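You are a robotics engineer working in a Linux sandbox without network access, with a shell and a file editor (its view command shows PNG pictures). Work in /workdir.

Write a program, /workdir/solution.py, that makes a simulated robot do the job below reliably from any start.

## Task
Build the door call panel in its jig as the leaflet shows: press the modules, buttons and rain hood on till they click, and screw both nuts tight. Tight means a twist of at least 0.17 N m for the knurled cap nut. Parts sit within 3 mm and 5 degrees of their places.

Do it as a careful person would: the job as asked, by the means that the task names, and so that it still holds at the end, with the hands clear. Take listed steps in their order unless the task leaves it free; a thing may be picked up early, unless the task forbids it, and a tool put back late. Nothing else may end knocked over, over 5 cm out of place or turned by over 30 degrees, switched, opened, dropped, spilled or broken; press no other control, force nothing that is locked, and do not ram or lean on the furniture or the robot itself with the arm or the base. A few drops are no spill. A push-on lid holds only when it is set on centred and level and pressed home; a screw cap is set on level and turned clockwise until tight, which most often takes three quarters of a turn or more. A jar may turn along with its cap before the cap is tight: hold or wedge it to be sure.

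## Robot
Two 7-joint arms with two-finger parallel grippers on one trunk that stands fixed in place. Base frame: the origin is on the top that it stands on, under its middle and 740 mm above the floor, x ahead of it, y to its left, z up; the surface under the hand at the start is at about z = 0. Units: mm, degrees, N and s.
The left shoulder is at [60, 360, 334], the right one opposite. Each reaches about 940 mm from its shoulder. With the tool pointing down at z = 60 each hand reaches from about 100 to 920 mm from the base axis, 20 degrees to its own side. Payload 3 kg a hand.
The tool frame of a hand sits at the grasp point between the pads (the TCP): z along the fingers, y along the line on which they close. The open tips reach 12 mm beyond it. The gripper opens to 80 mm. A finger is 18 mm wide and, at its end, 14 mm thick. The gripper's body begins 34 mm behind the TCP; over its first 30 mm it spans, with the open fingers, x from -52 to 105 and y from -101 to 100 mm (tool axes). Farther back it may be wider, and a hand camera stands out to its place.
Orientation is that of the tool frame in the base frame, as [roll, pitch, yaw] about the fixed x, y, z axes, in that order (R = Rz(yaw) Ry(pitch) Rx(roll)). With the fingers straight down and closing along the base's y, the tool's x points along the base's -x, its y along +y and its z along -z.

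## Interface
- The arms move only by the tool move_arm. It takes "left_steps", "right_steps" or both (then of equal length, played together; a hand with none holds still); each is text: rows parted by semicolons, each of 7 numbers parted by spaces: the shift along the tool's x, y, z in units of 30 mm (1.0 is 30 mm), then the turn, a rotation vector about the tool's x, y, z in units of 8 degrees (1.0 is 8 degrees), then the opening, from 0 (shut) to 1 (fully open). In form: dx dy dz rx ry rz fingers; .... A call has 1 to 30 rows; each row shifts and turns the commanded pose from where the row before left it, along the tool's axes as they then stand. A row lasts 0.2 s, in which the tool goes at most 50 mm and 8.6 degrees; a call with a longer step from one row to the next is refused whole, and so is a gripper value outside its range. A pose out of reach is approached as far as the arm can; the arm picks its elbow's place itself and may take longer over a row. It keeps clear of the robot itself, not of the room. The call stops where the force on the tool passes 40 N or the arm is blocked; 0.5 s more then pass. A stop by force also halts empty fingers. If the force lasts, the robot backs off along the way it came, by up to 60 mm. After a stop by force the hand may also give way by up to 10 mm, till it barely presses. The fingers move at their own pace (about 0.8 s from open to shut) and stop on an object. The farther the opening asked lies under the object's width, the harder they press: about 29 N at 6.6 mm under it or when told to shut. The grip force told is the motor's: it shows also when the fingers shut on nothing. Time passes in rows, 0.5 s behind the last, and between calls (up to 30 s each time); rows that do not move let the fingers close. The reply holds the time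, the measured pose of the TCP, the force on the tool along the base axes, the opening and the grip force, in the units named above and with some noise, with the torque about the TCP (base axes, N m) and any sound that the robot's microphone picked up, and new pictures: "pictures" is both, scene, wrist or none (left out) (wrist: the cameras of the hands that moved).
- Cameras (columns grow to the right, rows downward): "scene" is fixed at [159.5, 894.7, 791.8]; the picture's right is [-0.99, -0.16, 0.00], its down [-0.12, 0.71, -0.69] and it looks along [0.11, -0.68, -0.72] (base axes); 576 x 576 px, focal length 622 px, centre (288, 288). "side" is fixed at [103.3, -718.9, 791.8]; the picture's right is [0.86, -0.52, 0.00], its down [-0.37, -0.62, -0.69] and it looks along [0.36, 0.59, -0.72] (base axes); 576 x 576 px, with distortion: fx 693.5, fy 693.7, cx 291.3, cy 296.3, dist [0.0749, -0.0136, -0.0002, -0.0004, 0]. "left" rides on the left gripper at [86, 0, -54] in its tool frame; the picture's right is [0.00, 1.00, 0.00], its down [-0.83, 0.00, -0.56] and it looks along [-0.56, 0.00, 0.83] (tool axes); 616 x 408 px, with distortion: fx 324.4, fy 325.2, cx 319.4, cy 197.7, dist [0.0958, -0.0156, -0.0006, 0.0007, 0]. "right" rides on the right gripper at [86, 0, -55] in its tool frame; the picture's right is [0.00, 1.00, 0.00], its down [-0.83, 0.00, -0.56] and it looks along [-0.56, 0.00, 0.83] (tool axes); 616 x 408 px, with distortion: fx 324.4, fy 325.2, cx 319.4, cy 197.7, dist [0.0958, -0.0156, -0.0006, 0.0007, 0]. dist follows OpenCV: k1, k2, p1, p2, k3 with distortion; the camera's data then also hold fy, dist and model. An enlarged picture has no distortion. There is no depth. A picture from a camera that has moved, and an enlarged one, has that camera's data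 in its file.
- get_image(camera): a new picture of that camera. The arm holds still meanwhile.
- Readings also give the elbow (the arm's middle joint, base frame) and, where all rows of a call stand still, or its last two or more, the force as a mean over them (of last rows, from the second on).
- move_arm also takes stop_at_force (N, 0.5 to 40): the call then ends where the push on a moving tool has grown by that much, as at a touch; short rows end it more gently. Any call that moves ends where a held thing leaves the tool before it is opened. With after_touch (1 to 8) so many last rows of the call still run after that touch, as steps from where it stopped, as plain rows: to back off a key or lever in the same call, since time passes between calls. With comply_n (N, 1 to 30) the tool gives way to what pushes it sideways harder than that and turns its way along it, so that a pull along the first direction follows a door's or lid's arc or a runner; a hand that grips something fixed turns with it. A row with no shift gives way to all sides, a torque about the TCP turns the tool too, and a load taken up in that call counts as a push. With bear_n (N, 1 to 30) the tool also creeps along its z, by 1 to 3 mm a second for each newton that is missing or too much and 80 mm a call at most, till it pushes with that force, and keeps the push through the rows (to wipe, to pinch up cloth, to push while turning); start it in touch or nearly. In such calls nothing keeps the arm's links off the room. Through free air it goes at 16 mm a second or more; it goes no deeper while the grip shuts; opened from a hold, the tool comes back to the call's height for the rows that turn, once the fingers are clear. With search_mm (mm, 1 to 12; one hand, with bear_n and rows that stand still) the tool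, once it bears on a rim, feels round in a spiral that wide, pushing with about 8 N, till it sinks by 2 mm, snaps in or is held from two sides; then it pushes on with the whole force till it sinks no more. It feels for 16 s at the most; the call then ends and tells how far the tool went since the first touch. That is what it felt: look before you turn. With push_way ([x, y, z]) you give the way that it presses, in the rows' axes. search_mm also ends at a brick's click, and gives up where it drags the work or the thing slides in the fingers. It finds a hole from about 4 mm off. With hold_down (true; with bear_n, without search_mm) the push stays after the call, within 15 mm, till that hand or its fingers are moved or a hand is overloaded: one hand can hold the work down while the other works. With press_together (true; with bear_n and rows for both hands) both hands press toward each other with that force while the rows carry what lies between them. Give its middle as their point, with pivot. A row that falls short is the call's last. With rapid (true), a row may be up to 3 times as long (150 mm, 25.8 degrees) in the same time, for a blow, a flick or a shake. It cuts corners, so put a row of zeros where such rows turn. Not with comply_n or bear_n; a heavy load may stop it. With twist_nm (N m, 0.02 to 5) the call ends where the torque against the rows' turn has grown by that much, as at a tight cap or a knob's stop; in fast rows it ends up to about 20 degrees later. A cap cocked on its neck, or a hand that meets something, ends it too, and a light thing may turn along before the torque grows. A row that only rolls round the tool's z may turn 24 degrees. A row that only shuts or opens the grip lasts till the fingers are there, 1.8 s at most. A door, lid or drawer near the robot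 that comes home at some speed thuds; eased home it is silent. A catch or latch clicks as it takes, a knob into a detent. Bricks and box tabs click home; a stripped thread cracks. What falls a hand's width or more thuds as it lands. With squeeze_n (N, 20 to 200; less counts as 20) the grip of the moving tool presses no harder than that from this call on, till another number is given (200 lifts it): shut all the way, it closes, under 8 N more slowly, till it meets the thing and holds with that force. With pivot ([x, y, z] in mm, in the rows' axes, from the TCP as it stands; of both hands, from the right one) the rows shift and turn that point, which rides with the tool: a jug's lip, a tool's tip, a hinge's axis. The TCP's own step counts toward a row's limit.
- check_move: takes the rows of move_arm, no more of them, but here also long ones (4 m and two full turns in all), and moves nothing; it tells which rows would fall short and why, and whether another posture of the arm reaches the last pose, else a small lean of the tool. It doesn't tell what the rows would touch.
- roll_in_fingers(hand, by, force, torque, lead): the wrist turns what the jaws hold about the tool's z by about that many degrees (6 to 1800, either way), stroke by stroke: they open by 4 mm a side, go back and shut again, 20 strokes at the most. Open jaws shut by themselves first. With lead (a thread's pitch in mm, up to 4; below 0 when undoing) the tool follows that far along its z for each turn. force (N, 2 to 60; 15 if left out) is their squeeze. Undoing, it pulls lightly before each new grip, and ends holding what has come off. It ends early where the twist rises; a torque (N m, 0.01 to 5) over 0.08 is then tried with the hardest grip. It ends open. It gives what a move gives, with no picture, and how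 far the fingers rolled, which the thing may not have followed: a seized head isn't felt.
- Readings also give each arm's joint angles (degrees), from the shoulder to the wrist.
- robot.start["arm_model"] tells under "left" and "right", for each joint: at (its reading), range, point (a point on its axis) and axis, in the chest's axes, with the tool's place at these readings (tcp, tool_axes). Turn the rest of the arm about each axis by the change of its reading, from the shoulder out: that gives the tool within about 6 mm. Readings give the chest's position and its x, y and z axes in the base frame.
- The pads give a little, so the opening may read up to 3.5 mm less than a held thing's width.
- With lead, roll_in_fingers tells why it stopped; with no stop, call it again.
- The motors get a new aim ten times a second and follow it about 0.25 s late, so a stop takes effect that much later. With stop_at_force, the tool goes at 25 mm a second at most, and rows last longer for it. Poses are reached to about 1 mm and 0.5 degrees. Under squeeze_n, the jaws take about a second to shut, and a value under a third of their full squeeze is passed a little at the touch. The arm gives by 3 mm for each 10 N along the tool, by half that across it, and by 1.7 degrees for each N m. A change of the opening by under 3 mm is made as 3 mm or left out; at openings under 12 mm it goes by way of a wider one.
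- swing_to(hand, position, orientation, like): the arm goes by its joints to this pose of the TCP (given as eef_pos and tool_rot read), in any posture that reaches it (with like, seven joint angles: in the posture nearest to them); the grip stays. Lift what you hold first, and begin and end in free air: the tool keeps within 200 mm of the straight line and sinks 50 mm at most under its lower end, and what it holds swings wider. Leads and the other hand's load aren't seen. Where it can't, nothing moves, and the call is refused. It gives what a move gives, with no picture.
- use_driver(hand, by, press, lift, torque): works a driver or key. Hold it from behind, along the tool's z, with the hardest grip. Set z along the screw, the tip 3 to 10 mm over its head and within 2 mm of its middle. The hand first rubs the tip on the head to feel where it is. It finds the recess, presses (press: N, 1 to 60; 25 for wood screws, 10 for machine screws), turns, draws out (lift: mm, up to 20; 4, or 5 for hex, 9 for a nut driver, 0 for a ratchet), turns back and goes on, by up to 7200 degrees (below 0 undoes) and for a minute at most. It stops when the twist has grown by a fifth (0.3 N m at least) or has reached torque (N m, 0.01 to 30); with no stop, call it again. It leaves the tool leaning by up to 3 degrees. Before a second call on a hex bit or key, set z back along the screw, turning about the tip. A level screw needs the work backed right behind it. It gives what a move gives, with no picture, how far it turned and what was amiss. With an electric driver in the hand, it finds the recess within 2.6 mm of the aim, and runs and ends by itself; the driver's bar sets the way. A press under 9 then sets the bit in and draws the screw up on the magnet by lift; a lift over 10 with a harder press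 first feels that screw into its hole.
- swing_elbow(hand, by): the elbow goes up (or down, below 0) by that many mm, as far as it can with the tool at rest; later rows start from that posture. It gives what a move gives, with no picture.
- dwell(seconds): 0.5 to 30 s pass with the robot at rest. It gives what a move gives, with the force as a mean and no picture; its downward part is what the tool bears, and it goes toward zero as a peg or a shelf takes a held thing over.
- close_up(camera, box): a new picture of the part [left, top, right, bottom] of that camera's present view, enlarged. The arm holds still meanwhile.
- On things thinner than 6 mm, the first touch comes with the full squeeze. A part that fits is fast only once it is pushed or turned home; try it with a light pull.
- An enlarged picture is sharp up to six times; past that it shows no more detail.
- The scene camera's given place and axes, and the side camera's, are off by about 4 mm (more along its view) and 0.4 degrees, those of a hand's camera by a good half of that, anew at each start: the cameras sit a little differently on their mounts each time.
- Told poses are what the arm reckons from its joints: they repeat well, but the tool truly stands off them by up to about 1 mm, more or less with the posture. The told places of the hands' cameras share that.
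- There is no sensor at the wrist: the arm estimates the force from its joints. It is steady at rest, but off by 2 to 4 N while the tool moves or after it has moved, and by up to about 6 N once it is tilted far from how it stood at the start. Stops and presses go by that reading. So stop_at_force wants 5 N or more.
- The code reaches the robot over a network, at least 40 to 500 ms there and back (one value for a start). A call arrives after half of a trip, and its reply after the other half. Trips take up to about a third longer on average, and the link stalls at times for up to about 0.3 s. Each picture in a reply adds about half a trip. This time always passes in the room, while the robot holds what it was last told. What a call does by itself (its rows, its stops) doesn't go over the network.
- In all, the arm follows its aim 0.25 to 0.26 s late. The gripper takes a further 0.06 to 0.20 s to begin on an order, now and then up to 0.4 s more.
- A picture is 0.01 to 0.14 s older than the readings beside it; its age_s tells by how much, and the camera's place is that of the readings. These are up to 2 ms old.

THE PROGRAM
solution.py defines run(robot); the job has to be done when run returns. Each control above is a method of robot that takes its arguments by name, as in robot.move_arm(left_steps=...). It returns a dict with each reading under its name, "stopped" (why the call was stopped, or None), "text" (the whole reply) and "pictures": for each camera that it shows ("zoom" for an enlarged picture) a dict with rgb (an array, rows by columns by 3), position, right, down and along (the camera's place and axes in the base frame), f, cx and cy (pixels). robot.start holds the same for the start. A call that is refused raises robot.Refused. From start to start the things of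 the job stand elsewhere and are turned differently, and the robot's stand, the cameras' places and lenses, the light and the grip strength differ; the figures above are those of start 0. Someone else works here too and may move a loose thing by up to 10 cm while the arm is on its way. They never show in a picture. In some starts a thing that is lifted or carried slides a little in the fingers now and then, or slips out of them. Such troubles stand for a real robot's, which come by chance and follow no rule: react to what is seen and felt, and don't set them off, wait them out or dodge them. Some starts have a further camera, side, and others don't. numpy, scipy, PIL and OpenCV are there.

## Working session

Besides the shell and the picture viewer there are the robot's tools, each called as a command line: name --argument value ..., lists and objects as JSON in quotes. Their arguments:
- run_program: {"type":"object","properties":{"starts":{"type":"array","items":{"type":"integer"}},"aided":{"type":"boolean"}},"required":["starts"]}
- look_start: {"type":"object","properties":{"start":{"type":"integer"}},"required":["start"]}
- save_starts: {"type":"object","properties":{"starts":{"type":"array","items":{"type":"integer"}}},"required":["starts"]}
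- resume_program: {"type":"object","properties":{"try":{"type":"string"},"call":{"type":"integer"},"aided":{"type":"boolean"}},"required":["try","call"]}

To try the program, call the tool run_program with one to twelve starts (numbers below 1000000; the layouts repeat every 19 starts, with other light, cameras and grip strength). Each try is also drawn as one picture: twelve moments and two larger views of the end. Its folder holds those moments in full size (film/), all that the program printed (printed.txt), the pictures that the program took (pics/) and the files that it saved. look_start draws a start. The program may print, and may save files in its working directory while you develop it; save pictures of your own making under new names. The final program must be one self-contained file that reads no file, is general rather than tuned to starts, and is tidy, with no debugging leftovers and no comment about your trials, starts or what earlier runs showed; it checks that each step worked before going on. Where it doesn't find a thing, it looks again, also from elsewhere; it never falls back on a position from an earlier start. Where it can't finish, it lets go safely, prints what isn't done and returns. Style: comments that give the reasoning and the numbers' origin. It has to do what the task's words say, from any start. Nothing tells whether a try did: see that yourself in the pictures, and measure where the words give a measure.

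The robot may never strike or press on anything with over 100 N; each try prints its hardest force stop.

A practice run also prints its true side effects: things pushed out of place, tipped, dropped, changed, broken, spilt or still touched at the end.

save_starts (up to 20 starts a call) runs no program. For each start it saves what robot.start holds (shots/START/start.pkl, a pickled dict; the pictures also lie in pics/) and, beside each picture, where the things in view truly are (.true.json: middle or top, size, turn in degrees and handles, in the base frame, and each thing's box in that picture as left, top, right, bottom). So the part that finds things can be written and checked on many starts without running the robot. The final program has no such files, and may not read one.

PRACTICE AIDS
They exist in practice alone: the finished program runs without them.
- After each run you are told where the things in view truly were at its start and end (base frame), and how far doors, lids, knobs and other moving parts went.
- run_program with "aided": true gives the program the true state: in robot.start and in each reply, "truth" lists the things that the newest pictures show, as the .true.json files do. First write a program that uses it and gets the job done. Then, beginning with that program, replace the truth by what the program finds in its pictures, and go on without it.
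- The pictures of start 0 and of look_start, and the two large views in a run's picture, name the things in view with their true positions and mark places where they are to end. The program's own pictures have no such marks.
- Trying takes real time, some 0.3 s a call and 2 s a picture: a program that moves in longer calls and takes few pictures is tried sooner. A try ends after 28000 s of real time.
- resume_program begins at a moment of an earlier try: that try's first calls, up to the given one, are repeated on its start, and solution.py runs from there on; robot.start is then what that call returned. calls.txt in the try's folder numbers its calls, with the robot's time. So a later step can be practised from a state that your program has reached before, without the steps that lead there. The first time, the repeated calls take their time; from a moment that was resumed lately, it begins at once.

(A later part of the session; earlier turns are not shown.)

```bash
cd /workdir; cat src/30_fit.py src/35_search.py src/68_finder.py
```

```text
# ---------------------------------------------------------------------------------------------
# Fitting a shape's edges to pictures
# ---------------------------------------------------------------------------------------------

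def camera_pose(picture):
    T = shift(*picture['position'])
    axes = np.column_stack([picture[key] for key in ('right', 'down', 'along')])
    T[:3, :3] = Rotation.from_matrix(axes).as_matrix()
    return T


class View:
    """An undistorted picture with its camera's pose (x right, y down, z along the view)."""

    def __init__(self, picture, pose, mat=None):
        self.rgb = np.asarray(picture['rgb'])
        self.f = picture['f']
        self.centre = np.array([picture['cx'], picture['cy']]) - 0.5    # pixel middles at integers
        self.pose = pose
        self.mat = mat_colour(self.rgb) if mat is None else mat
        self.blockers = []      # (shape, pose) of what is known to stand in the picture
        self.robot = np.zeros((0, 4))       # spheres round the robot's links: x, y, z, radius
        self.smooth = cv2.GaussianBlur(self.rgb.astype(np.float32), (0, 0), 0.8)

    def paints(self):
        return paint_maps(self.smooth, self.mat)

    def hidden(self):
        """The pixels that the robot and the blockers take up."""
        v, u = np.indices(self.rgb.shape[:2])[:, ::4, ::4]
        rays = np.dstack([u - self.centre[0], v - self.centre[1], np.full(u.shape, self.f)])
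        centres = apply(inverse(self.pose), self.robot[:, :3])
        along = (rays / np.linalg.norm(rays, axis=2, keepdims=True) @ centres.T).clip(min=0)
        hit = (np.square(centres).sum(1) - along ** 2 < self.robot[:, 3] ** 2).any(2)
        return (cv2.resize(hit.astype(np.uint8), self.rgb.shape[1::-1]) > 0) | self.covered(self.blockers, 2)

    def open_paints(self):
        """The paint maps with a border; there and where the robot hides things, any paint may be."""
        maps = np.where(self.hidden[..., None], 0.3, self.paints)
        return np.pad(maps, ((1, 1), (1, 1), (0, 0)), constant_values=0.3)

    @property
    def eye(self):
        return self.pose[:3, 3]

    def project(self, points):
        p = apply(inverse(self.pose), points)
        return self.f * p[..., :2] / np.maximum(p[..., 2:], 1.0) + self.centre

    def ground(self, uv, z=0.0):
        """Where the rays through some pixels meet a level plane."""
        rays = np.c_[(uv - self.centre) / self.f, np.ones(len(uv))] @ self.pose[:3, :3].T
        return self.eye + rays * (z - self.eye[2]) / np.minimum(rays[:, 2:], -0.05)

    def inside(self, uv, margin=0):
        rows, cols = self.rgb.shape[:2]
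        return ((uv >= margin) & (uv <= np.array([cols, rows]) - 1 - margin)).all(-1)

    def covered(self, items, grow=1):
        """The pixels that some (shape, pose) take up."""
        mask = np.zeros(self.rgb.shape[:2], np.uint8)
        for shape, T in items:
            for _, corners in shape.solids:
                uv = self.project(apply(T, corners)).clip(-9000, 9000).round().astype(np.int32)
                cv2.fillConvexPoly(mask, cv2.convexHull(uv), 1)
        return cv2.dilate(mask, None, iterations=grow) > 0

    def visible(self, shape, T):
        """Indices of the shape's edge points that this view shows."""
        points = apply(T, shape.points)
        index = np.flatnonzero(self.inside(self.project(points), 4))
        for other, U in [(shape, T), *self.blockers]:
            back = inverse(U)
            index = index[~other.hides(apply(back, self.eye), apply(back, points[index]))]
        return index


def sample(image, uv):
    """Bilinear samples of an image at an n x m x 2 array of pixel places."""
    uv = uv.astype(np.float32)
    return cv2.remap(image, uv[..., 0], uv[..., 1], cv2.INTER_LINEAR,
                     borderMode=cv2.BORDER_REPLICATE)


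class Profiles:
    """The picture's edges that run beside a shape's edge points, up to `reach` mm off.

    Per point: `jacobian`, how a nudge of the shape about the centre moves it across its edge;
    `places` (mm across) and `strengths` (0 to 1) of the edges found that way, pixel by pixel.
    """

    def __init__(self, view, shape, T, index, reach, centre):
        points = apply(T, shape.points[index])
        uv = view.project(points)
        along = view.project(points + 0.1 * shape.tangents[index] @ T[:3, :3].T) - uv
        self.scale = view.f / np.maximum((points - view.eye) @ view.pose[:3, 2], 1.0)   # px per mm
        length = np.linalg.norm(along, axis=1) + 1e-9
        along /= length[:, None]
        across = along[:, ::-1] * [-1, 1]
        slant = (across * (uv - view.centre)).sum(1, keepdims=True) / view.f
        direction = np.hstack([across, -slant]) @ view.pose[:3, :3].T
        self.jacobian = np.hstack([direction, np.cross(points - centre, direction) * math.pi / 180])

        n = int(np.clip(reach * self.scale.max(), 3, 120)) + 2
        steps = np.arange(-n, n + 1.0)
        grid = uv[:, None] + across[:, None] * steps[None, :, None]
        before, here, after = (sample(view.smooth, grid + k * along[:, None]) for k in (-2, 0, 2))
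        profile = (before + here + after) / 3
        slope = np.linalg.norm(profile[:, 2:] - profile[:, :-2], axis=2) / 2
        # An edge that crosses the model's at a wide angle belongs to something else.
        lengthwise = np.linalg.norm(after - before, axis=2)[:, 2:-2] / 4
        left, peak, right = slope[:, :-2], slope[:, 1:-1], slope[:, 2:]
        is_peak = (peak > left) & (peak >= right) & (lengthwise < 0.7 * peak)
        is_peak &= (length > 0.02 * self.scale)[:, None]      # not seen end on
        fraction = 0.5 * (left - right) / np.minimum(left - 2 * peak + right, -1e-9)
        self.places = (steps[2:-2] + is_peak * fraction) / self.scale[:, None]
        # Contrast makes an edge as strong in the shade as in the light; the offset keeps the
        # grain in black areas from counting. Grain gives up to 0.015, real edges 0.04 and more.
        contrast = peak / (profile[:, 2:-2].mean(2) + 25)
        self.strengths = is_peak * contrast ** 3 / (contrast ** 3 + 0.03 ** 3)

    def support(self, nudges, tolerance):
        """For each nudge, the number of points that then lie on an edge."""
        sigma = max(tolerance * self.scale.mean(), 0.9)
        table = ndimage.gaussian_filter1d(self.strengths, sigma, mode='constant')
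        table = np.pad(np.minimum(table * sigma * math.sqrt(2 * math.pi), 1), ((0, 0), (1, 1)))
        column = (nudges @ self.jacobian.T) * self.scale + table.shape[1] / 2
        return table[np.arange(len(table)), column.clip(0, table.shape[1] - 1).astype(int)].sum(1)

    def nearest(self, tolerance):
        """Per point: the offset to the edges close by, a weight for it, and its support."""
        sigma = np.maximum(tolerance, 0.9 / self.scale)[:, None]
        belief = self.strengths * np.exp(-0.5 * (self.places / sigma) ** 2)
        total = belief.sum(1)
        return (belief * self.places).sum(1) / (total + 1e-9), total / (total + 0.15), belief.max(1)


def fit_pose(shape, guess, views, freedom, axes=np.eye(4)):
    """Pull a guessed pose onto the pictures' edges.

    freedom: how far the pose is likely to be off the guess, along and about the given axes.
    Gives the pose and the share of the visible edge points that lie on a picture's edge.
    """
    basis = np.kron(np.eye(2), axes[:3, :3]) * freedom      # x is the nudge in these units
    centre = apply(guess, shape.middle)

    def pose(x):
        return nudge(guess, basis @ x, centre)

    def profiles(x, shown, reach):
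        return [Profiles(view, shape, pose(x), index, reach, centre + (basis @ x)[:3])
                for view, index in shown]

    def showing(x, most):
        shown = [(view, view.visible(shape, pose(x))) for view in views]
        return [(view, i[::len(i) // most + 1]) for view, i in shown if len(i) >= 8]

    # Edges run side by side a millimetre or two apart, so the whole range is searched first:
    # the best of many random nudges breed ever closer ones.
    rng, shown = np.random.default_rng(0), showing(np.zeros(6), 250)
    if not shown:
        return guess, 0.0
    moves = np.vstack([p.jacobian for p in profiles(np.zeros(6), shown, 0)]) @ basis
    effect = np.sqrt(np.square(moves).mean(0)) + 1e-6
    tolerance, count = norm(effect), len(moves)
    found = profiles(np.zeros(6), shown, 3 * tolerance)
    x = np.vstack([np.zeros(6), rng.normal(0, 1, (1500, 6))])
    for tolerance in tolerance / np.array([4, 7, 12, 20]):
        merit = sum(p.support(x @ basis.T, tolerance) for p in found) / count
        best = x[np.argsort(0.004 * np.square(x).sum(1) - merit)[:40]]
        steps = rng.normal(0, 1, (20, *best.shape)) * np.minimum(tolerance / effect, 0.5)
        x = np.vstack([best, *(best + steps)])

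    x = best[0]
    for tolerance in (max(2 * tolerance, 0.4), max(tolerance, 0.25), 0.2):
        shown = showing(x, 500)
        if not shown:
            return guess, 0.0
        for _ in range(3):
            A, b, support = np.eye(6), -x, []
            for p in profiles(x, shown, 2.5 * tolerance):
                offset, weight, seen = p.nearest(tolerance)
                # Neighbouring points share their errors, so each counts for less than one.
                J, weight = p.jacobian @ basis, weight / (0.3 + 2 * tolerance) ** 2
                A, b = A + J.T @ (J * weight[:, None]), b + J.T @ (weight * offset)
                support.append(seen)
            x = x + np.linalg.solve(A, b)
    return pose(x), float(np.concatenate(support).mean())


# ---------------------------------------------------------------------------------------------
# Searching a picture for a shape
# ---------------------------------------------------------------------------------------------

def paint_template(shape, T, rim):
    """Sample points of a shape that lies as in a pose: rows of place, normal and paint.

    A rim of mat, so many mm outside the shape, keeps it from matching inside something larger.
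    """
    up = T[2, :3]
    rows = np.c_[shape.skin, shape.normals, shape.paints][shape.normals @ up > -0.5]
    # Small patches of another paint tell the ends apart, so they get more than their share.
    groups = [rows[rows[:, 6] == paint] for paint in np.unique(rows[:, 6])]
    rows = [group[:min(90, int(2.5 * len(group) ** 0.5))] for group in groups]
    if rim:
        level, height = np.delete(np.eye(3), np.abs(up).argmax(), 0), shape.size @ np.abs(up)
        for t in np.linspace(-0.9, 0.9, 12):
            for side in np.array([(1, t), (-1, t), (t, 1), (t, -1)]) @ level:
                # With this normal the point faces the eye unless the shape stands before it.
                normal = (np.trunc(side) * min(height, 25) / rim + up) / 2
                rows.append([np.r_[shape.middle + side * (shape.size / 2 + rim) - up * height / 2, normal, 0]])
    return np.vstack(rows).astype(np.float32)


def paint_scores(view, template, poses):
    """For each pose, the share of the template's points that show in their paint."""
    lens = np.array([[view.f, 0, view.centre[0] + 1.5], [0, view.f, view.centre[1] + 1.5], [0, 0, 1]])
    places = np.c_[template[:, :3], np.ones(len(template), np.float32)].T
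    rows, cols, _ = view.open_paints.shape
    scores = []
    for T in np.array_split(poses, len(poses) // 2000 + 1):
        p = (lens @ (inverse(view.pose) @ T)[:, :3]).astype(np.float32).reshape(-1, 4) @ places
        depth = np.maximum(p[2::3], 1)
        u = (p[0::3] / depth).clip(0, cols - 1).astype(np.int32)
        v = (p[1::3] / depth).clip(0, rows - 1).astype(np.int32)
        sight = np.einsum('nij,ni->nj', T[:, :3, :3], view.eye - T[:, :3, 3]).astype(np.float32)
        facing = np.maximum(sight @ template[:, 3:6].T, 0)
        fits = view.open_paints.ravel()[(v * cols + u) * len(PAINTS) + template[:, 6].astype(np.int32)]
        scores.append((fits * facing).sum(1) / (facing.sum(1) + 1e-6))
    return np.concatenate(scores)


def level_steps(steps):
    """Poses from rows of x, y and yaw."""
    T = np.tile(np.eye(4), (len(steps), 1, 1))
    c, s = np.cos(np.radians(steps[:, 2])), np.sin(np.radians(steps[:, 2]))
    T[:, 0, 0], T[:, 0, 1], T[:, 1, 0], T[:, 1, 1], T[:, :2, 3] = c, -s, s, c, steps[:, :2]
    return T


def paint_search(view, shape, rest, spots, pitch, count):
    """The best few (score, pose) of a resting shape over spots that lie `pitch` apart."""
    template = paint_template(shape, rest, 0.7 * pitch)
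    reach = np.linalg.norm(apply(rest, shape.corners)[:, :2], axis=1).max()
    twist = min(30, math.degrees(1.5 * pitch / reach))
    turns = len(shape.symmetries) if abs(rest[2, 2]) > 0.9 else 1
    yaws = np.arange(0, 360 / turns, twist)
    steps = np.c_[np.repeat(spots[:, :2], len(yaws), 0), np.tile(yaws, len(spots))]

    def rate(steps):
        return paint_scores(view, template, level_steps(steps) @ rest)

    def distinct(steps, scores, count):
        kept = []
        while len(kept) < count and scores.max(initial=0) > 0:
            kept.append(scores.argmax())
            off = steps - steps[kept[-1]]
            turned = np.abs((off[:, 2] * turns + 180) % 360 - 180) / turns
            scores = np.where((np.hypot(*off[:, :2].T) < reach / 2) & (turned < 35), 0, scores)
        return kept

    steps = steps[distinct(steps, rate(steps), 5 * count)]
    if not len(steps):
        return []
    around = np.array(list(itertools.product((0, -1, 1), repeat=3))) * [pitch, pitch, twist]
    for scale in (0.7, 0.5, 0.3, 0.15):
        tried = steps[:, None] + scale * around
        scores = rate(tried.reshape(-1, 3)).reshape(len(steps), -1)
        steps, scores = tried[np.arange(len(steps)), scores.argmax(1)], scores.max(1)
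    return [(scores[i], level_steps(steps)[i] @ rest) for i in distinct(steps, scores, count)]


def lying(shape, error):
    """The freedom of a thing on the table whose ends are known to so many mm."""
    return [error, error, 0.5, 0.1, 0.1, min(120 * error / shape.size.max(), 8)]


def confirm(view, shape, guess):
    """Fit a guess to the edges; gives (score, pose), where paint and edges must both agree."""
    T, support = fit_pose(shape, guess, [view], lying(shape, 2.5))
    paint = paint_scores(view, paint_template(shape, T, 4), T[None])[0]
    return paint * (1 + support) / 2, T


def oddness(shape, rest):
    """Things mostly lie as low as they can, and seldom upside down."""
    heights = [apply(T, shape.corners)[:, 2].max() for T in (rest, *shape.rests)]
    return 0.005 * (heights[0] - min(heights)) + 0.12 * (rest[2, 2] < -0.5)


def identify(view, kinds, spots, pitch, rests=slice(None)):
    """What may lie at some spots: (score, kind, pose) for the likeliest few, the best first."""
    rough = [(score - oddness(SHAPES[kind], rest), kind, rest, T)
             for kind in kinds for rest in SHAPES[kind].rests[rests]
             for score, T in paint_search(view, SHAPES[kind], rest, spots, pitch, 2)]
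    rough.sort(key=lambda entry: -entry[0])
    found = []
    for rank, (_, kind, rest, guess) in enumerate(rough[:10]):
        shape = SHAPES[kind]
        # Paint tells little of a thing's turn, so the best guesses are tried turned too.
        yaws = (0, 180) if shape.is_long else (0, -22, 22, 45, -90, 90, 180)
        for yaw in yaws if rank < 2 else (0,):
            turned = nudge(guess, np.r_[0, 0, 0, 0, 0, yaw], apply(guess, shape.middle))
            score, T = confirm(view, shape, turned)
            found.append((score - oddness(shape, rest), kind, T))
    return sorted(found, key=lambda entry: -entry[0])


def fit_mount(view):
    """How a hand's camera truly sits on the tool, from where the fingertips show in its picture."""
    (fingers, tool), view.blockers = view.blockers[0], []
    # Mounts are off by about 1.5 mm across the view, 2.5 mm along it, and 0.2 degrees.
    seen, support = fit_pose(fingers, tool, [view], [2, 2, 3, 0.2, 0.2, 0.2], view.pose)
    return inverse(seen) @ view.pose, support


# ---------------------------------------------------------------------------------------------
# Finding the things
# ---------------------------------------------------------------------------------------------

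# A right match mostly scores over 0.6, and a wrong one under 0.4. Between these two bounds, a
# match counts only till a better one is found.
SEEN, SURE = 0.42, 0.55


class Finder:
    def __init__(self, room, arms):
        self.room, self.arms = room, arms

    def overlook(self, x, y, z):
        """Bring a camera to a point, looking about straight down; gives its arm."""
        # The picture's long side should run along the table's depth, and each arm keep to its side.
        yaws = np.arange(0, 360, 30)
        turns = np.array([turn(z=yaw) @ turn(y=26) @ DOWN for yaw in yaws])
        options = []
        for arm, side in zip(self.arms, (1, -1)):
            tools = np.array([shift(*([x, y, z] - (T @ arm.camera)[:3, 3])) @ T for T in turns])
            postures, costs = arm.postures(tools)
            costs += 2 + side * (2 * np.sin(np.radians(yaws)) - (y - 50) / 100)
            costs[self.room.travel_gap(tools, arm.gap, None) < 15] = np.inf
            options += zip(costs, [arm] * len(yaws), postures, tools)
        for cost, arm, q, tool in sorted(options, key=lambda option: option[0])[:4]:
            if np.isfinite(cost):
                with contextlib.suppress(Trouble):
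                    arm.travel(q, tool)
                    arm.grip(80)
                    return arm
        raise Trouble('no camera can be brought there')

    def whole_view(self, arm):
        """A picture of all that the hand sees; the first one also calibrates its camera."""
        if arm.mat is None:
            view = arm.look()
            camera, support = fit_mount(view)
            if support > 0.6:
                arm.camera, arm.mat = camera, view.mat
        return arm.look()

    def missing(self, is_long):
        return [t for t in self.room.things if t.score < SURE and t.shape.is_long == is_long]

    def find_long(self, views, rests):
        for thing in self.missing(True):
            for view in views:
                cells = ndimage.binary_dilation(on_ground(view, self.room.unexplained(view, thing)), iterations=2)
                spots = GROUND[::2, ::2][cells[::2, ::2]]
                for score, _, pose in identify(view, [thing.kind], spots, 10, rests)[:1]:
                    if score > max(thing.score, SEEN):
                        thing.pose, thing.score = pose, score

    def patches(self, view):
        """Corners of the ground round each unexplained patch that could be a small part or two."""
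        count, labels = cv2.connectedComponents(cv2.morphologyEx(
            self.room.unexplained(view, *self.missing(False)), cv2.MORPH_CLOSE, np.ones((5, 5))))
        found = []
        for label in range(1, count):
            uv = np.argwhere(labels == label)[:, ::-1]
            places = view.ground(uv, 10)
            low, high = places.min(0), places.max(0)
            area = len(uv) * (norm(low - view.eye) / view.f) ** 2
            # A nut covers 400 square mm, the hood up to 4000.
            if area > 150 and norm(high - low) < 170 and view.inside(uv, 3).all():
                found.append((low, high))
        return sorted(found, key=lambda corners: norm(sum(corners) / 2 - view.eye))

    def find_small(self, arm, view):
        tried = []
        while self.missing(False):
            fresh = [(low, high) for low, high in self.patches(view)
                     if all(norm(low - a) + norm(high - b) > 15 for a, b in tried)]
            if not fresh:
                return
            tried.append(fresh[0])
            middle, half = sum(fresh[0]) / 2, np.maximum((fresh[0][1] - fresh[0][0]) / 2 - 15, 15)
            zoom = arm.look(middle + np.outer((-1, 1), [*half[:2] + 30, 0]))
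            spots = middle[:2] + np.mgrid[-half[0]:half[0] + 1:5, -half[1]:half[1] + 1:5].reshape(2, -1).T
            loose = [t for t in self.room.things if not t.seated and not t.shape.is_long]
            for score, kind, pose in identify(zoom, dict.fromkeys(t.kind for t in loose), spots, 5):
                # A part that was taken for this one elsewhere, but less surely, counts as unknown again.
                thing = min((t for t in loose if t.kind == kind), key=lambda t: t.score)
                if score > max(thing.score, SEEN):
                    thing.pose, thing.score = pose, score
                    break

    def scan(self, x, y, z):
        """Look down from a point: forget the loose things that are gone, and find missing ones."""
        arm = self.overlook(x, y, z)
        view = self.whole_view(arm)
        for thing in self.room.things:
            if thing.pose is not None and not thing.seated:
                if paint_scores(view, paint_template(thing.shape, thing.pose, 0), thing.pose[None]) < 0.22:
                    thing.lose()
        self.find_long([view], slice(None))
        self.find_small(arm, view)

    def survey(self, dx=0, dy=0):
        """Chart the whole table from four points, 520 mm up; each sees 600 mm of its width."""
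        points = [(350 + dx, y + dy, 520) for y in (590, 220, -450, -110)]
        views = [self.whole_view(self.overlook(*point)) for point in points]
        bare = self.room.chart_mat(views)
        self.find_long(views, slice(1))
        for point in points[::-1]:
            if self.missing(False) or self.missing(True):
                self.scan(*point)
        self.room.chart_clutter(views, bare)

    def seek(self, thing):
        """Look for a thing round where it was last, and then all over the table."""
        looks = [functools.partial(self.survey, *offset) for offset in ((-80, 90), (70, -90))]
        if thing.last_seen is not None:
            x, y, _ = thing.last_seen.clip((230, -600, 0), (480, 700, 0))
            looks[:0] = [functools.partial(self.scan, x + dx, y + dy, 430)
                         for dx, dy in ((0, 0), (70, -110), (-40, 110))]
        for look in looks:
            with contextlib.suppress(Trouble):
                look()
            if thing.score >= SURE:
                break
        return thing.pose is not None
```

```bash
cd /workdir; cat src/50_chain.py; cat tools/dbg.py; cat tools/sm.sh tools/seg.sh tools/lg.sh tools/res.py tools/sub.py tools/mk2.sh; cat tools/dry.py
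```

```text
# ---------------------------------------------------------------------------------------------
# The robot's kinematics and bulk. Obstacles are rows of (x, y, z, radius).
# ---------------------------------------------------------------------------------------------

DOWN = turn(y=180)      # fingers down, closing along y
TIP = 12.0              # how far the fingertips reach beyond the TCP


def spheres(points, radius):
    points = np.asarray(points, float)
    return np.concatenate([points, np.broadcast_to(radius, points.shape[:-1])[..., None]], -1)


def hand_boxes(gap, stroke=0.0):
    """The hand as boxes in the tool frame, n x 3 x (low, high). The first six are the fingers,
    on their way from a gap to one that is wider by the stroke; the last is the wrist."""
    g, h = gap / 2, (gap + stroke) / 2
    finger = [(9, h + 14, -6, TIP), (10.5, h + 20, -12, -6), (11, h + 27, -34, -12)]
    boxes = [[(-x, x), sorted((g * side, y * side)), (z0, z1)]
             for x, y, z0, z1 in finger for side in (-1, 1)]
    return np.array(boxes + [
        [(-20, 20), (-102, 102), (-100, -34)], [(-32, 32), (-82, 82), (-100, -60)],     # body
        [(0, 108), (-22, 22), (-90, -60)], [(77, 98), (-22, 22), (-60, -47)],           # camera
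        [(-53, 0), (-16, 16), (-80, -42)], [(-50, 50), (-50, 50), (-170, -100)]])       # plug, wrist


def box_corners(boxes):
    return np.array([corner for box in boxes for corner in itertools.product(*box)])


def box_distance(boxes, points):
    """Distance of each point from the nearest box; 0 inside one."""
    outside = np.abs(points[..., None, :] - boxes.mean(2)) - np.ptp(boxes, axis=2) / 2
    return np.sqrt(np.square(np.maximum(outside, 0)).sum(-1).min(-1))


def sphere_gap(own, others):
    """The least gap between each set of own spheres (n x m x 4) and the others (k x 4)."""
    if not len(others):
        return np.full(len(own), np.inf)
    gaps = cdist(own[..., :3].reshape(-1, 3), others[:, :3]) - others[:, 3]
    return (gaps.min(1).reshape(own.shape[:2]) - own[..., 3]).min(1)


class Chain:
    """One arm, built from robot.start['arm_model']. All methods take many postures at once."""

    def __init__(self, model, chest):
        self.at = np.array(model['at'])
        self.low, self.high = np.array(model['range']).T
        self.points = np.array(model['point']) + chest
        self.axes = np.array(model['axis']) / np.linalg.norm(model['axis'], axis=1)[:, None]
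        self.tool = shift(*(np.array(model['tcp']) + chest))
        self.tool[:3, :3] = Rotation.from_matrix(np.array(model['tool_axes']).T).as_matrix()
        self.shoulder = self.points[0]
        self.cross = np.cross(np.eye(3), self.axes[:, None])

    def forward(self, q):
        """Tool poses, and the joints' points and axes."""
        angle = np.radians(np.atleast_2d(q) - self.at)[..., None, None]
        T = np.tile(np.eye(4), (len(angle), 1, 1))
        R, p = T[:, :3, :3], T[:, :3, 3]
        points, axes = [], []
        for i, K in enumerate(self.cross):
            points.append(R @ self.points[i] + p)
            axes.append(R @ self.axes[i])
            R = R @ (np.eye(3) + np.sin(angle[:, i]) * K + (1 - np.cos(angle[:, i])) * K @ K)
            p = points[-1] - R @ self.points[i]
        T[:, :3, :3], T[:, :3, 3] = R, p
        return T @ self.tool, np.stack(points, 1), np.stack(axes, 1)

    def solve(self, targets, seeds, free=False):
        """Damped Newton steps from the seeds; gives the postures and which reach their target.

        The third joint keeps its value, which settles the elbow; with `free` all seven move as
        little as they can, as they do under move_arm. The last joint may wind without end here.
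        """
        low, high = np.r_[self.low[:6] + 3, -np.inf], np.r_[self.high[:6] - 3, np.inf]
        q = np.array(seeds, float, ndmin=2)
        for _ in range(25):
            T, points, axes = self.forward(q)
            # A turn is weighed as the way it makes 250 mm out, about the hand's length.
            error = np.hstack([targets[..., :3, 3] - T[:, :3, 3], 250 * Rotation.from_matrix(
                targets[..., :3, :3] @ T[:, :3, :3].transpose(0, 2, 1)).as_rotvec()])
            miss = np.linalg.norm(error, axis=1)
            if miss.max() < 0.3:
                break
            J = np.concatenate([np.cross(axes, T[:, None, :3, 3] - points), 250 * axes], 2)
            J[:, 2] *= free
            step = J @ np.linalg.solve(J.transpose(0, 2, 1) @ J + 30 * np.eye(6), error[..., None])
            step = np.degrees(step[..., 0])
            step /= np.maximum(np.abs(step).max(1, keepdims=True) / 30, 1)
            q = np.clip(q + step, low, high)
        return q, miss < 1.0

    def natural(self, targets, elbow=0.0):
        """Postures with the elbow up and the wrist unflipped, and which of them exist."""
        wrist = targets[:, :3, 3] - 210 * targets[:, :3, 2] - self.shoulder
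        q = np.tile([0.0, 10, elbow, 125, 0, 45, 0], (len(targets), 1))
        q[:, 0] = np.degrees(np.arctan2(wrist[:, 1], wrist[:, 0])) * self.axes[0, 2] - elbow
        T, _, axes = self.forward(q)
        rest = Rotation.from_matrix(targets[:, :3, :3] @ T[:, :3, :3].transpose(0, 2, 1)).as_quat()
        q[:, 6] = 2 * np.degrees(np.arctan2((rest[:, :3] * axes[:, 6]).sum(1), rest[:, 3]))
        q, reached = self.solve(targets, q)
        middle = (self.low[6] + self.high[6]) / 2
        q[:, 6] = (q[:, 6] - middle + 180) % 360 - 180 + middle
        return q, reached & (self.slack(q) > 2) & (np.abs(q[:, 4]) < 125)

    def slack(self, q):
        """Degrees to the nearest joint's end."""
        return np.minimum(q - self.low, self.high - q).min(-1)

    def links(self, q):
        """Spheres round the shoulder and upper arm (first 5), elbow, forearm and wrist."""
        T, points, axes = self.forward(q)
        shoulder, upper, elbow, wrist = (points[:, i] for i in (1, 2, 3, 5))
        tcp, back = T[:, :3, 3], -T[:, :3, 2]
        # The forearm passes the wrist on one side, along the sixth axis.
        centres, radii = zip(
            (shoulder - 78 * axes[:, 1], 54), (shoulder + 78 * axes[:, 1], 54),
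            *[(shoulder + t * (upper - shoulder), 62) for t in (0.25, 0.5, 0.75)],
            (elbow - 50 * axes[:, 3], 62), (elbow + 50 * axes[:, 3], 62),
            *[(elbow + t * (wrist - elbow) + side * axes[:, 5], radius)
              for t, side, radius in ((0.4, 0, 62), (0.7, 60, 42), (1, 82, 48), (1, 0, 55))],
            *[(tcp + way * back, radius) for way, radius in ((237, 49), (190, 52), (130, 44))])
        return spheres(np.stack(centres, 1), np.array(radii))


# ---- development logging ----
import os, sys, time, warnings
warnings.simplefilter('ignore')
np.set_printoptions(precision=2, suppress=True, linewidth=200)
_S = dict(n=0, t=0.0, calls=0, robot=None, truth=None)
_LOG = open('log.txt', 'w', buffering=1)
def log(*a): print('%4d %6.1f' % (_S['calls'], _S['t']), *a, file=_LOG)
def ypr(T): return ' '.join('%.1f' % v for v in np.r_[T[:3, 3], Rotation.from_matrix(T[:3, :3]).as_euler('xyz', degrees=True)])
def vec(v): return '[' + ' '.join('%.2f' % x for x in v) + ']'
def _wrap(owner, name, after):
    old = owner[name] if isinstance(owner, dict) else getattr(owner, name)
    def new(*a, **k):
        r = old(*a, **k); after(r, *a, **k); return r
    owner.__setitem__(name, new) if isinstance(owner, dict) else setattr(owner, name, new)
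def _save(view, items, tag):
    im = view.rgb.copy()
    for shape, T in items:
        for u, v in view.project(apply(T, shape.points[view.visible(shape, T)])):
            cv2.circle(im, (int(u * 16), int(v * 16)), 10, (255, 0, 255), -1, cv2.LINE_AA, 4)
    name = 'o%04d_%s.jpg' % (_S['calls'], tag); cv2.imwrite(name, im[..., ::-1], [cv2.IMWRITE_JPEG_QUALITY, 88])
def _kind(shape): return next((k for k, s in SHAPES.items() if s is shape), 'panel')
def _fit(r, shape, guess, views, freedom, axes=np.eye(4)):
    f = sys._getframe(2); who = f.f_code.co_name
    if who == 'confirm': return
    if who == '<listcomp>': who = 'check_seat'
    d = difference(guess, r[0]); R = axes[:3, :3]
    log('  fit', who, _kind(shape), 'sup %.2f' % r[1], 'by', vec(np.r_[d[:3] @ R, d[3:] @ R]), '' if who in ('view_load', 'fit_mount') else ypr(r[0]))
    _save(views[0], [(shape, r[0])], who + '_' + _kind(shape))
_wrap(globals(), 'fit_pose', _fit)
def _confirm(r, view, shape, guess):
    if sys._getframe(2).f_code.co_name == 'identify': return
    log('  confirm', _kind(shape), 'score %.2f paint %.2f' % (r[0], paint_scores(view, paint_template(shape, r[1], 4), r[1][None])[0]), 'by', vec(difference(guess, r[1])), ypr(r[1])); _save(view, [(shape, r[1])], 'confirm_' + _kind(shape))
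_wrap(globals(), 'confirm', _confirm)
def _identify(r, view, kinds, spots, pitch, *a):
    second = next((e for e in r if e[1] != r[0][1]), None) if r else None
    log('  identify', len(spots), '%.2f %s %s' % (r[0][0], r[0][1], ypr(r[0][2])) if r else list(kinds), '| %.2f %s' % second[:2] if second else '')
    if r and (pitch < 10 or r[0][0] > .4): _save(view, [(SHAPES[r[0][1]], r[0][2])], 'id_' + r[0][1])
_wrap(globals(), 'identify', _identify)
def _lean(T): return round(math.copysign(math.degrees(math.acos(min(1, -T[2, 2]))), T[2, 0]))
def _plan(m, self, thing, seat):
    log('PLAN', thing.kind, 'cpu %.0f' % time.process_time(), *([] if m.arm is None else [m.arm.name, 'cost %.1f w %.0f lean %d/%d' % (m.cost, m.width, _lean(thing.pose @ m.grasp), _lean(m.target @ m.grasp)), 'G', ypr(m.grasp), '->', 'seat' if m.result is None else ypr(m.result)]))
_wrap(Planner, 'plan', _plan)
def _down(r, self, arm, target):
    c = box_corners(arm.load.thing.shape.bounds); off = apply(arm.pose @ inverse(arm.load.grasp), c) - apply(target, c)
    log('  down' if r < 3.5 else '  HIGH', arm.load.thing.kind, 'mean', vec(off.mean(0)), 'max %.1f' % off[:, 2].max())
_wrap(Job, 'height_over', _down)
_wrap(Job, 'lower', lambda r, self, arm, target: log('  lower %.2f' % r))
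_wrap(Arm, 'random_route', lambda r, self, a, b, n: log('  random_route', self.name, None if r is None else len(r), a.round(), b.round(), n))
_note = Arm.note
def note(self, reply):
    _S['t'] = reply['time']
    extra = [l[:130] for l in reply['text'].split('\n') if not l.startswith(('left_', 'right_', 'chest', 'time', 'stops so')) and 'joints allow' not in l and 'changed by as much' not in l]
    f = sys._getframe(2); who = f.f_code.co_name
    if who == 'look' or who == 'touch' and not extra[1:] and 'heard' not in reply['text']: pass
    elif extra or reply['stopped'] or who == 'grip' and self.gap == 0 and f.f_back.f_code.co_name != 'screw':
        n = self.name
        log('   ', who, n[0], 'z %.1f' % reply[n + '_eef_pos'][2], 'F', reply[n + '_contact_force'], 'M', reply[n + '_moment'], 'o', reply[n + '_opening'], reply[n + '_grip_force'], 'STOP' if reply['stopped'] else '', *extra)
    _note(self, reply)
Arm.note = note
def _ti(self, *a): Exception.__init__(self, *a); log('TROUBLE', *a)
Trouble.__init__ = _ti
class Spy:
    def __init__(self, robot):
        self._r = robot
        if 'left' not in (robot.start.get('pictures') or {}) or 'right' not in robot.start['pictures']:
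            pics = {n: robot.get_image(camera=n)['pictures'][n] for n in ('left', 'right')}
            self.start = {**robot.start, 'pictures': pics}
    def __getattr__(self, k):
        v = getattr(self._r, k)
        if k in ('start', 'Refused'): return v
        def call(**kw):
            _S['calls'] += 1
            try: r = v(**kw)
            except self._r.Refused as e:
                log('REFUSED', k, str(e)[:100], np.round(kw.get('like', 0), 0), 'from', _S.get('q', {}).get(kw.get('hand')), 'other', _S.get('q', {}).get({'left': 'right', 'right': 'left'}.get(kw.get('hand')))); raise
            if 'left_joint angles' in r: _S['q'] = {n: np.round(r[n + '_joint angles']) for n in ('left', 'right')}
            if k == 'dwell': _S['last'] = r
            if k == 'close_up' and 'last' in _S:
                n, l = kw['camera'], _S['last']; T = shift(*l[n + '_eef_pos']); T[:3, :3] = Rotation.from_euler('xyz', l[n + '_tool_rot'], degrees=True).as_matrix()
                print(n, _S['calls'], *apply(inverse(T), r['pictures']['zoom']['position']).round(2), file=open('mounts.txt', 'a'))
            if r.get('truth'): _S['truth'] = r['truth']
            return r
        return call
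def _truth(r, self, arm, part, *a):
    seat = self.seat(part, part.pose); d = difference(seat, part.pose); R = self.jig.pose[:3, :3]
    t = [t for t in _S['truth'] or [] if part.kind in t['name'] and norm(np.array(t['centre']) - part.middle) < 30]
    log('  CHECK', part.kind, 'miss %.1f' % r, vec(np.r_[d[:3] @ R, d[3:] @ R]), 'fast', part.fast, *([t[0]['centre'], t[0]['yaw'], t[0].get('tilt')] if t else []))
_wrap(Job, 'check_seat', _truth)
_wrap(Job, 'free_turn', lambda r, self, arm, stud, way: way > 0 and log('  stroke', 8 * len(r), 'z %.1f aim %.1f nut %.1f' % (arm.pose[2, 3], arm.aim[2, 3], stud[2, 3]), 'F', arm.read('contact_force'), 'o', arm.read('opening')))
import pickle, base64
def _dump(job):
    r = job.room
    st = dict(things=[{k: v for k, v in vars(t).items() if k != 'shape'} for t in (*r.things, r.leaflet)], room={k: v for k, v in vars(r).items() if k not in ('things', 'leaflet')},
              arms=[dict(mat=a.mat, aim=a.aim, gap=a.gap, camera=a.camera) for a in job.arms])
    pickle.dump(st, open('state_%04d.pkl' % _S['calls'], 'wb'))
def _restore(job, st):
    r = job.room
    for t, d in zip((*r.things, r.leaflet), st['things']): vars(t).update(d)
    vars(r).update(st['room'])
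    for a, d in zip(job.arms, st['arms']): vars(a).update(d)
_advance = Job.advance
def advance(self, part): _dump(self); return _advance(self, part)
Job.advance = advance
_run = run
_print = print
def print(*a, **k):
    if k or not str(a[0]).startswith('Trying'): _print(*a, **k)
def run(robot):
    _run(Spy(robot)); log('END cpu %.0f' % time.process_time())
#!/bin/sh
# sm.sh RUNPREFIX: one short summary per run
for d in /workdir/runs/$1*; do
  echo "== $(basename $d) L$(( ${d##*start} % 19 )) $(tail -1 $d/log.txt | tr -s ' ') plans $(grep -c PLAN $d/log.txt) high $(grep HIGH $d/log.txt | grep -vc nut) | $(tail -1 $d/printed.txt | cut -c1-80)"
  awk '/PLAN/{p=$4} /TROUBLE|passed its limit|heard: [^s]/{s=$0; gsub(/ +/," ",s); sub(/F \[.*STOP/,"",s); print "  ", substr(s,1,130)} /CHECK/{if($6>2.2) print "  ",$1,$4,"miss",$6}' $d/log.txt | head -${N:-14}
done
#!/bin/sh
# seg.sh RUN FROM TO [width]
awk -v a=$2 -v b=$3 '$1>=a && $1<=b {$2=""; print}' /workdir/runs/$1/log.txt | sed 's/  */ /g; s/stopped in row/row/; s/; the commanded pose is now the measured one//' | cut -c1-${4:-160}; echo
#!/bin/sh
# lg.sh RUN [from-pattern]: the log without the routine lines
grep -v "identify\|chart_mat\|fit_mount\|fit view_load\|  grip \|  lower\|fit check_seat\|fit take\|  stroke" /workdir/runs/$1/log.txt | sed -n "/${2:-PLAN}/,\$p" | cut -c1-${W:-150} | sed 's/  */ /g'
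"""res.py RUN CALL [extra.py]: build solution.py to go on from the state saved at that call."""
import sys, base64, subprocess
run, call = sys.argv[1], int(sys.argv[2])
b = base64.b64encode(open('/workdir/runs/%s/state_%04d.pkl' % (run, call), 'rb').read()).decode()
open('/tmp/res_tail.py', 'w').write('''
_STATE = pickle.loads(base64.b64decode(%r))
_S['calls'] = %d
Job.explore = lambda self: _restore(self, _STATE)
''' % (b, call))
subprocess.run(['/workdir/tools/mk2.sh', 'tools/dbg.py', '/tmp/res_tail.py', *sys.argv[3:]])
def sub(p, *pairs):
    p='/workdir/'+p
    s=open(p).read()
    for a,b in pairs:
        assert s.count(a)==1, (p, a, s.count(a))
        s=s.replace(a,b)
    open(p,'w').write(s)
def between(p, a, b, new):
    p='/workdir/'+p
    s=open(p).read()
    i=s.index(a); j=s.index(b, i+1) if b else len(s)
    open(p,'w').write(s[:i]+new+s[j:])
#!/bin/sh
cd /workdir; cat src/[1-7]*.py "$@" > solution.py
"""Dry run of planning and routes on a kinematic stand-in: dry.py N.. | dry.py RUN CALL"""
import sys,time,pickle
from truthfit import *
np.set_printoptions(precision=1, suppress=True, linewidth=200)
class Fake:
    class Refused(Exception): pass
    def __init__(s,n):
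        s.start=pickle.load(open('/workdir/shots/%d/start.pkl'%(n%19),'rb')); s.r={k:v for k,v in s.start.items() if k not in('pictures',)}; s.r['stopped']=None; s.r['text']=''; s.swings=0
    def put(s,a,q):
        T=a.chain.forward(q)[0][0]; n=a.name; s.r=dict(s.r)
        s.r[n+'_joint angles']=list(np.ravel(q)); s.r[n+'_eef_pos']=T[:3,3]; s.r[n+'_tool_rot']=Rotation.from_matrix(T[:3,:3]).as_euler('xyz',degrees=True); return s.r
    def swing_to(s,hand,position,orientation,like):
        s.swings+=1; a=s.arms[hand]; T=shift(*position); T[:3,:3]=Rotation.from_euler('xyz',orientation,degrees=True).as_matrix(); return s.put(a,a.chain.solve(T[None],np.array(like),free=True)[0])
    def check_move(s,**k): return {'text':''}
    def move_arm(s,**k):
        n='left' if 'left_steps' in k else 'right'; a=s.arms[n]; q=np.array(s.r[n+'_joint angles']); T=a.chain.forward(q)[0][0]
        for row in k[n+'_steps'].split(';'):
            v=np.array(row.split(),float); T=T@shift(*v[:3]*30)@turn(*v[3:6]*8); q,ok=a.chain.solve(T[None],q,free=True)
        s.put(a,q); s.r[n+'_opening']=max(v[6]*80,getattr(s,'width',0)); return s.r
def make(n):
    r=Fake(n); job=Job(r); r.arms={a.name:a for a in job.arms}; room=job.room
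    room.floor=45; room.wall=780-50*(n%19 in (13,15)); room.mat=np.array([[-45,-650],[room.wall-35,850]])
    for k,T in true_poses(n):
        t=room.leaflet if k=='leaflet' else next(t for t in room.things if t.kind==k and t.pose is None)
        t.pose=T
    job.jig.seated=True
    for a in job.arms: a.reply=r.put(a,PARKED); a.aim=a.pose
    for a in job.arms: a.reply=r.r
    return r,job
def restore(job,st):
    r=job.room
    for t,d in zip((*r.things,r.leaflet),st['things']): vars(t).update(d)
    vars(r).update(st['room'])
def lean(T): return round(math.copysign(math.degrees(math.acos(min(1,-T[2,2]))),T[2,0]))
def step(r,job,t,m):
    a=m.arm; r.width=0; a.grip(m.width+JAW_ROOM); stage='seat'
    try:
        if m.result is None: job.approach(a,m.target@m.grasp)
        stage='pick'; job.approach(a,t.pose@m.grasp); a.move(t.pose@m.grasp); r.width=m.width; a.grip(0)
        old=t.pose; a.load=Load(t,m.grasp,m.width); t.pose=None; a.rise(a.aim); stage='carry'
        job.approach(a,m.target@m.grasp); a.move(m.target@m.grasp); t.pose=m.target if m.result is None else m.result; a.let_go(); r.width=0
        t.fitted=t.seated=m.result is None
    except Trouble as e:
        job.planner.failures.append(job.planner.at)
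        if a.load: t.pose=old; a.let_go()
        return '%s: %s'%(stage,e)
def play(n,r,job):
    out=[]; t00=time.process_time()
    for t in job.parts:
        for k in range(6):
            if t.fitted: break
            m=job.planner.plan(t,job.seat(t))
            if m.arm is None: out.append('%s NOPLAN'%t.kind); break
            d='%s %s %.1f w%d l%d/%d%s'%(t.kind[:3],m.arm.name[0],m.cost,m.width,lean(t.pose@m.grasp),lean(m.target@m.grasp),'' if m.result is None else '>(%d,%d)'%tuple(m.result[:2,3]))
            e=step(r,job,t,m)
            if e or m.cost>(5 if m.result is None else 9): out.append(d+(' !!'+e if e else ''))
        if not t.fitted: t.pose=job.seat(t); t.fitted=t.seated=True; out.append(t.kind+' FAILED')
    print(n,'T%d'%(time.process_time()-t00),'sw%d'%r.swings,' | '.join(out),flush=True)
if __name__=='__main__':
    if '_' in sys.argv[1]:
        n=int(sys.argv[1].split('start')[1]); r,job=make(n); restore(job,pickle.load(open('/workdir/runs/%s/state_%04d.pkl'%(sys.argv[1],int(sys.argv[2])),'rb'))); play(n,r,job)
    else:
        for n in map(int,sys.argv[1:]): play(n,*make(n))
```

```bash
cd /workdir; tools/seg.sh 037_start2000 1055 1140 220; ls runs/037_start2000/state_1*; echo; tools/seg.sh 037_start2002 1060 1140 220 | grep -v "fit \|identify"
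```

```text
1056 fit view_seat panel sup 0.55 by [0.72 -0.57 1.09 -0.01 0.00 -0.02] 256.5 250.2 11.1 -0.0 -0.0 -90.1
1056 fit check_seat nut sup 0.63 by [-0.81 0.71 -0.33 1.38 0.62 -0.65] 255.6 121.4 46.3 -0.6 1.4 -90.7
1056 fit check_seat nut sup 0.61 by [-0.57 0.89 -4.96 1.45 0.28 -0.52] 255.8 121.6 46.7 -0.3 1.4 -90.6
1056 CHECK nut miss 1.3 [-0.71 -0.81 -0.33 -0.62 1.38 -0.65] fast True [255.0, 121.0, 52.0] 125.0 0
1056 PLAN hood cpu 98 right cost 5.5 w 3 lean -15/-15 G -2.6 26.0 38.8 180.0 15.0 0.0 -> seat
1062 fit view_seat panel sup 0.54 by [-0.04 -0.38 0.96 0.01 -0.00 -0.14] 256.5 249.8 11.0 0.0 0.0 -90.2
1068 fit take hood sup 0.77 by [-1.32 0.80 0.11 0.01 0.00 -0.13] 343.8 -39.4 0.3 0.0 0.0 -37.6
1072 grip r z 39.0 F [2.3, -0.3, -1.3] M [-0.13, 0.2, 0.2] o 2.2 31.3
1078 fit view_load hood sup 0.73 by [-0.16 -0.06 -0.11 0.05 -0.06 0.25]
1081 lower 1.28
1083 fit view_load hood sup 0.60 by [-0.00 0.15 -0.46 -0.21 -0.05 0.34]
1083 down hood mean [-0.37 0.36 1.81] max 2.2
1088 fit view_seat panel sup 0.53 by [-0.38 0.13 1.23 0.01 0.00 -0.11] 256.1 249.9 11.2 -0.0 0.0 -90.3
1088 fit check_seat hood sup 0.77 by [0.96 1.32 1.10 0.51 -0.30 -0.03] 257.8 368.7 38.9 0.3 0.5 -90.4
1088 fit check_seat hood sup 0.78 by [1.05 1.21 -3.79 0.40 -0.43 -0.04] 257.9 368.6 39.0 0.4 0.4 -90.4
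1088 CHECK hood miss 2.2 [-1.32 0.96 1.10 0.30 0.51 -0.03] fast False [257.0, 369.0, 55.0] -90.0 0
1088 TROUBLE the hood is not home yet
1088 PLAN hood cpu 99 right cost 7.0 w 3 lean 1/1 G -7.0 26.0 37.0 180.0 0.0 180.0 -> seat
1093 fit take hood sup 0.68 by [-0.15 1.14 0.36 -0.10 0.04 0.13] 257.6 369.9 39.2 0.2 0.4 -90.2
1097 grip r z 76.2 F [2.2, 1.5, -1.0] M [-0.34, 0.18, 0.19] o 2.2 32.1

runs/037_start2000/state_1056.pkl
runs/037_start2000/state_1088.pkl

1061 lower -0.08
1063 PLAN hood cpu 134 right cost 4.6 w 3 lean -15/-15 G -26.0 12.4 38.8 180.0 15.0 90.0 -> seat
1079 grip r z 38.7 F [-0.8, 0.4, 0.4] M [-0.11, -0.14, 0.06] o 2.1 37.3
1089 lower 0.10
1091 down hood mean [0.38 0.04 0.43] max 0.7
1096 CHECK hood miss 0.9 [-0.64 -0.24 0.17 -0.01 -0.22 0.11] fast False [257.0, 318.0, 55.0] -90.0 0
1096 TROUBLE the hood is not home yet
1096 PLAN hood cpu 136 right cost 5.6 w 3 lean 0/0 G -7.0 26.0 39.0 180.0 0.0 0.0 -> seat
1106 grip r z 77.2 F [-0.5, -0.6, 0.7] M [0.05, 0.05, 0.13] o 1.8 36.9
```

```bash
cd /workdir; grep -n "hood" runs/037_start1995/log.txt | tail -12 | cut -c1-220; tail -8 runs/037_start1995/log.txt | cut -c1-220; ls runs/037_start2000/o1*hood* runs/037_start2000/o1*panel*
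```

```text
24:  53   87.8   identify 49 0.81 nut 454.1 -218.8 -0.0 0.0 -0.0 126.0 | 0.38 hood
27:  59   94.8   identify 49 0.77 blue 195.8 93.6 9.2 -74.1 90.0 61.5 | 0.42 hood
28:  61   97.0   identify 49 0.78 camera 630.5 -228.8 0.3 0.0 -0.0 157.6 | 0.47 hood
30:  69  107.6   identify 90 0.75 hood 301.2 -286.7 0.8 0.0 -0.0 -149.4 | 0.41 camera
265: 943 1639.3 PLAN hood cpu 58 right cost 3.0 w 55 lean 15/15 G -9.6 0.0 27.2 180.0 -15.0 0.0 -> seat
268: 981 1708.2   fit take hood sup 0.71 by [0.62 0.68 0.10 -0.00 0.01 -0.09] 301.9 -286.0 0.9 -0.0 -0.0 -149.4
270: 992 1726.3   fit view_load hood sup 0.61 by [-0.83 -0.17 0.51 -0.02 -2.33 -0.10] 
272: 997 1736.3   fit view_load hood sup 0.72 by [0.39 0.01 0.16 0.05 1.81 -0.05] 
273: 997 1736.3   down hood mean [0.37 1.13 1.39] max 2.1
276:1002 1744.3   fit check_seat hood sup 0.83 by [-0.53 1.21 -0.01 -0.24 0.42 0.14] 254.4 217.7 38.0 -0.4 -0.2 -89.7
277:1002 1744.3   fit check_seat hood sup 0.83 by [-0.55 1.21 -5.02 -0.31 0.47 0.15] 254.4 217.7 37.9 -0.5 -0.3 -89.7
278:1002 1744.3   CHECK hood miss 1.5 [-1.21 -0.53 -0.01 -0.42 -0.24 0.14] fast True [255.0, 218.0, 54.0] -90.0 0
 997 1736.3   fit view_load hood sup 0.72 by [0.39 0.01 0.16 0.05 1.81 -0.05] 
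 997 1736.3   down hood mean [0.37 1.13 1.39] max 2.1
 998 1739.7     press r z 65.8 F [0.3, 0.0, 2.0] M [0.32, 0.3, -0.11] o 55.0 39.4 STOP heard: snap
1002 1744.3   fit view_seat panel sup 0.76 by [-0.30 -0.07 1.43 0.02 0.00 -0.21] 255.2 99.0 11.4 -0.0 0.0 -89.9
1002 1744.3   fit check_seat hood sup 0.83 by [-0.53 1.21 -0.01 -0.24 0.42 0.14] 254.4 217.7 38.0 -0.4 -0.2 -89.7
1002 1744.3   fit check_seat hood sup 0.83 by [-0.55 1.21 -5.02 -0.31 0.47 0.15] 254.4 217.7 37.9 -0.5 -0.3 -89.7
1002 1744.3   CHECK hood miss 1.5 [-1.21 -0.53 -0.01 -0.42 -0.24 0.14] fast True [255.0, 218.0, 54.0] -90.0 0
1017 1772.3 END cpu 59
runs/037_start2000/o1056_view_seat_panel.jpg
runs/037_start2000/o1062_view_seat_panel.jpg
runs/037_start2000/o1068_take_hood.jpg
runs/037_start2000/o1078_view_load_hood.jpg
runs/037_start2000/o1083_view_load_hood.jpg
runs/037_start2000/o1088_check_seat_hood.jpg
runs/037_start2000/o1088_view_seat_panel.jpg
runs/037_start2000/o1093_take_hood.jpg
```

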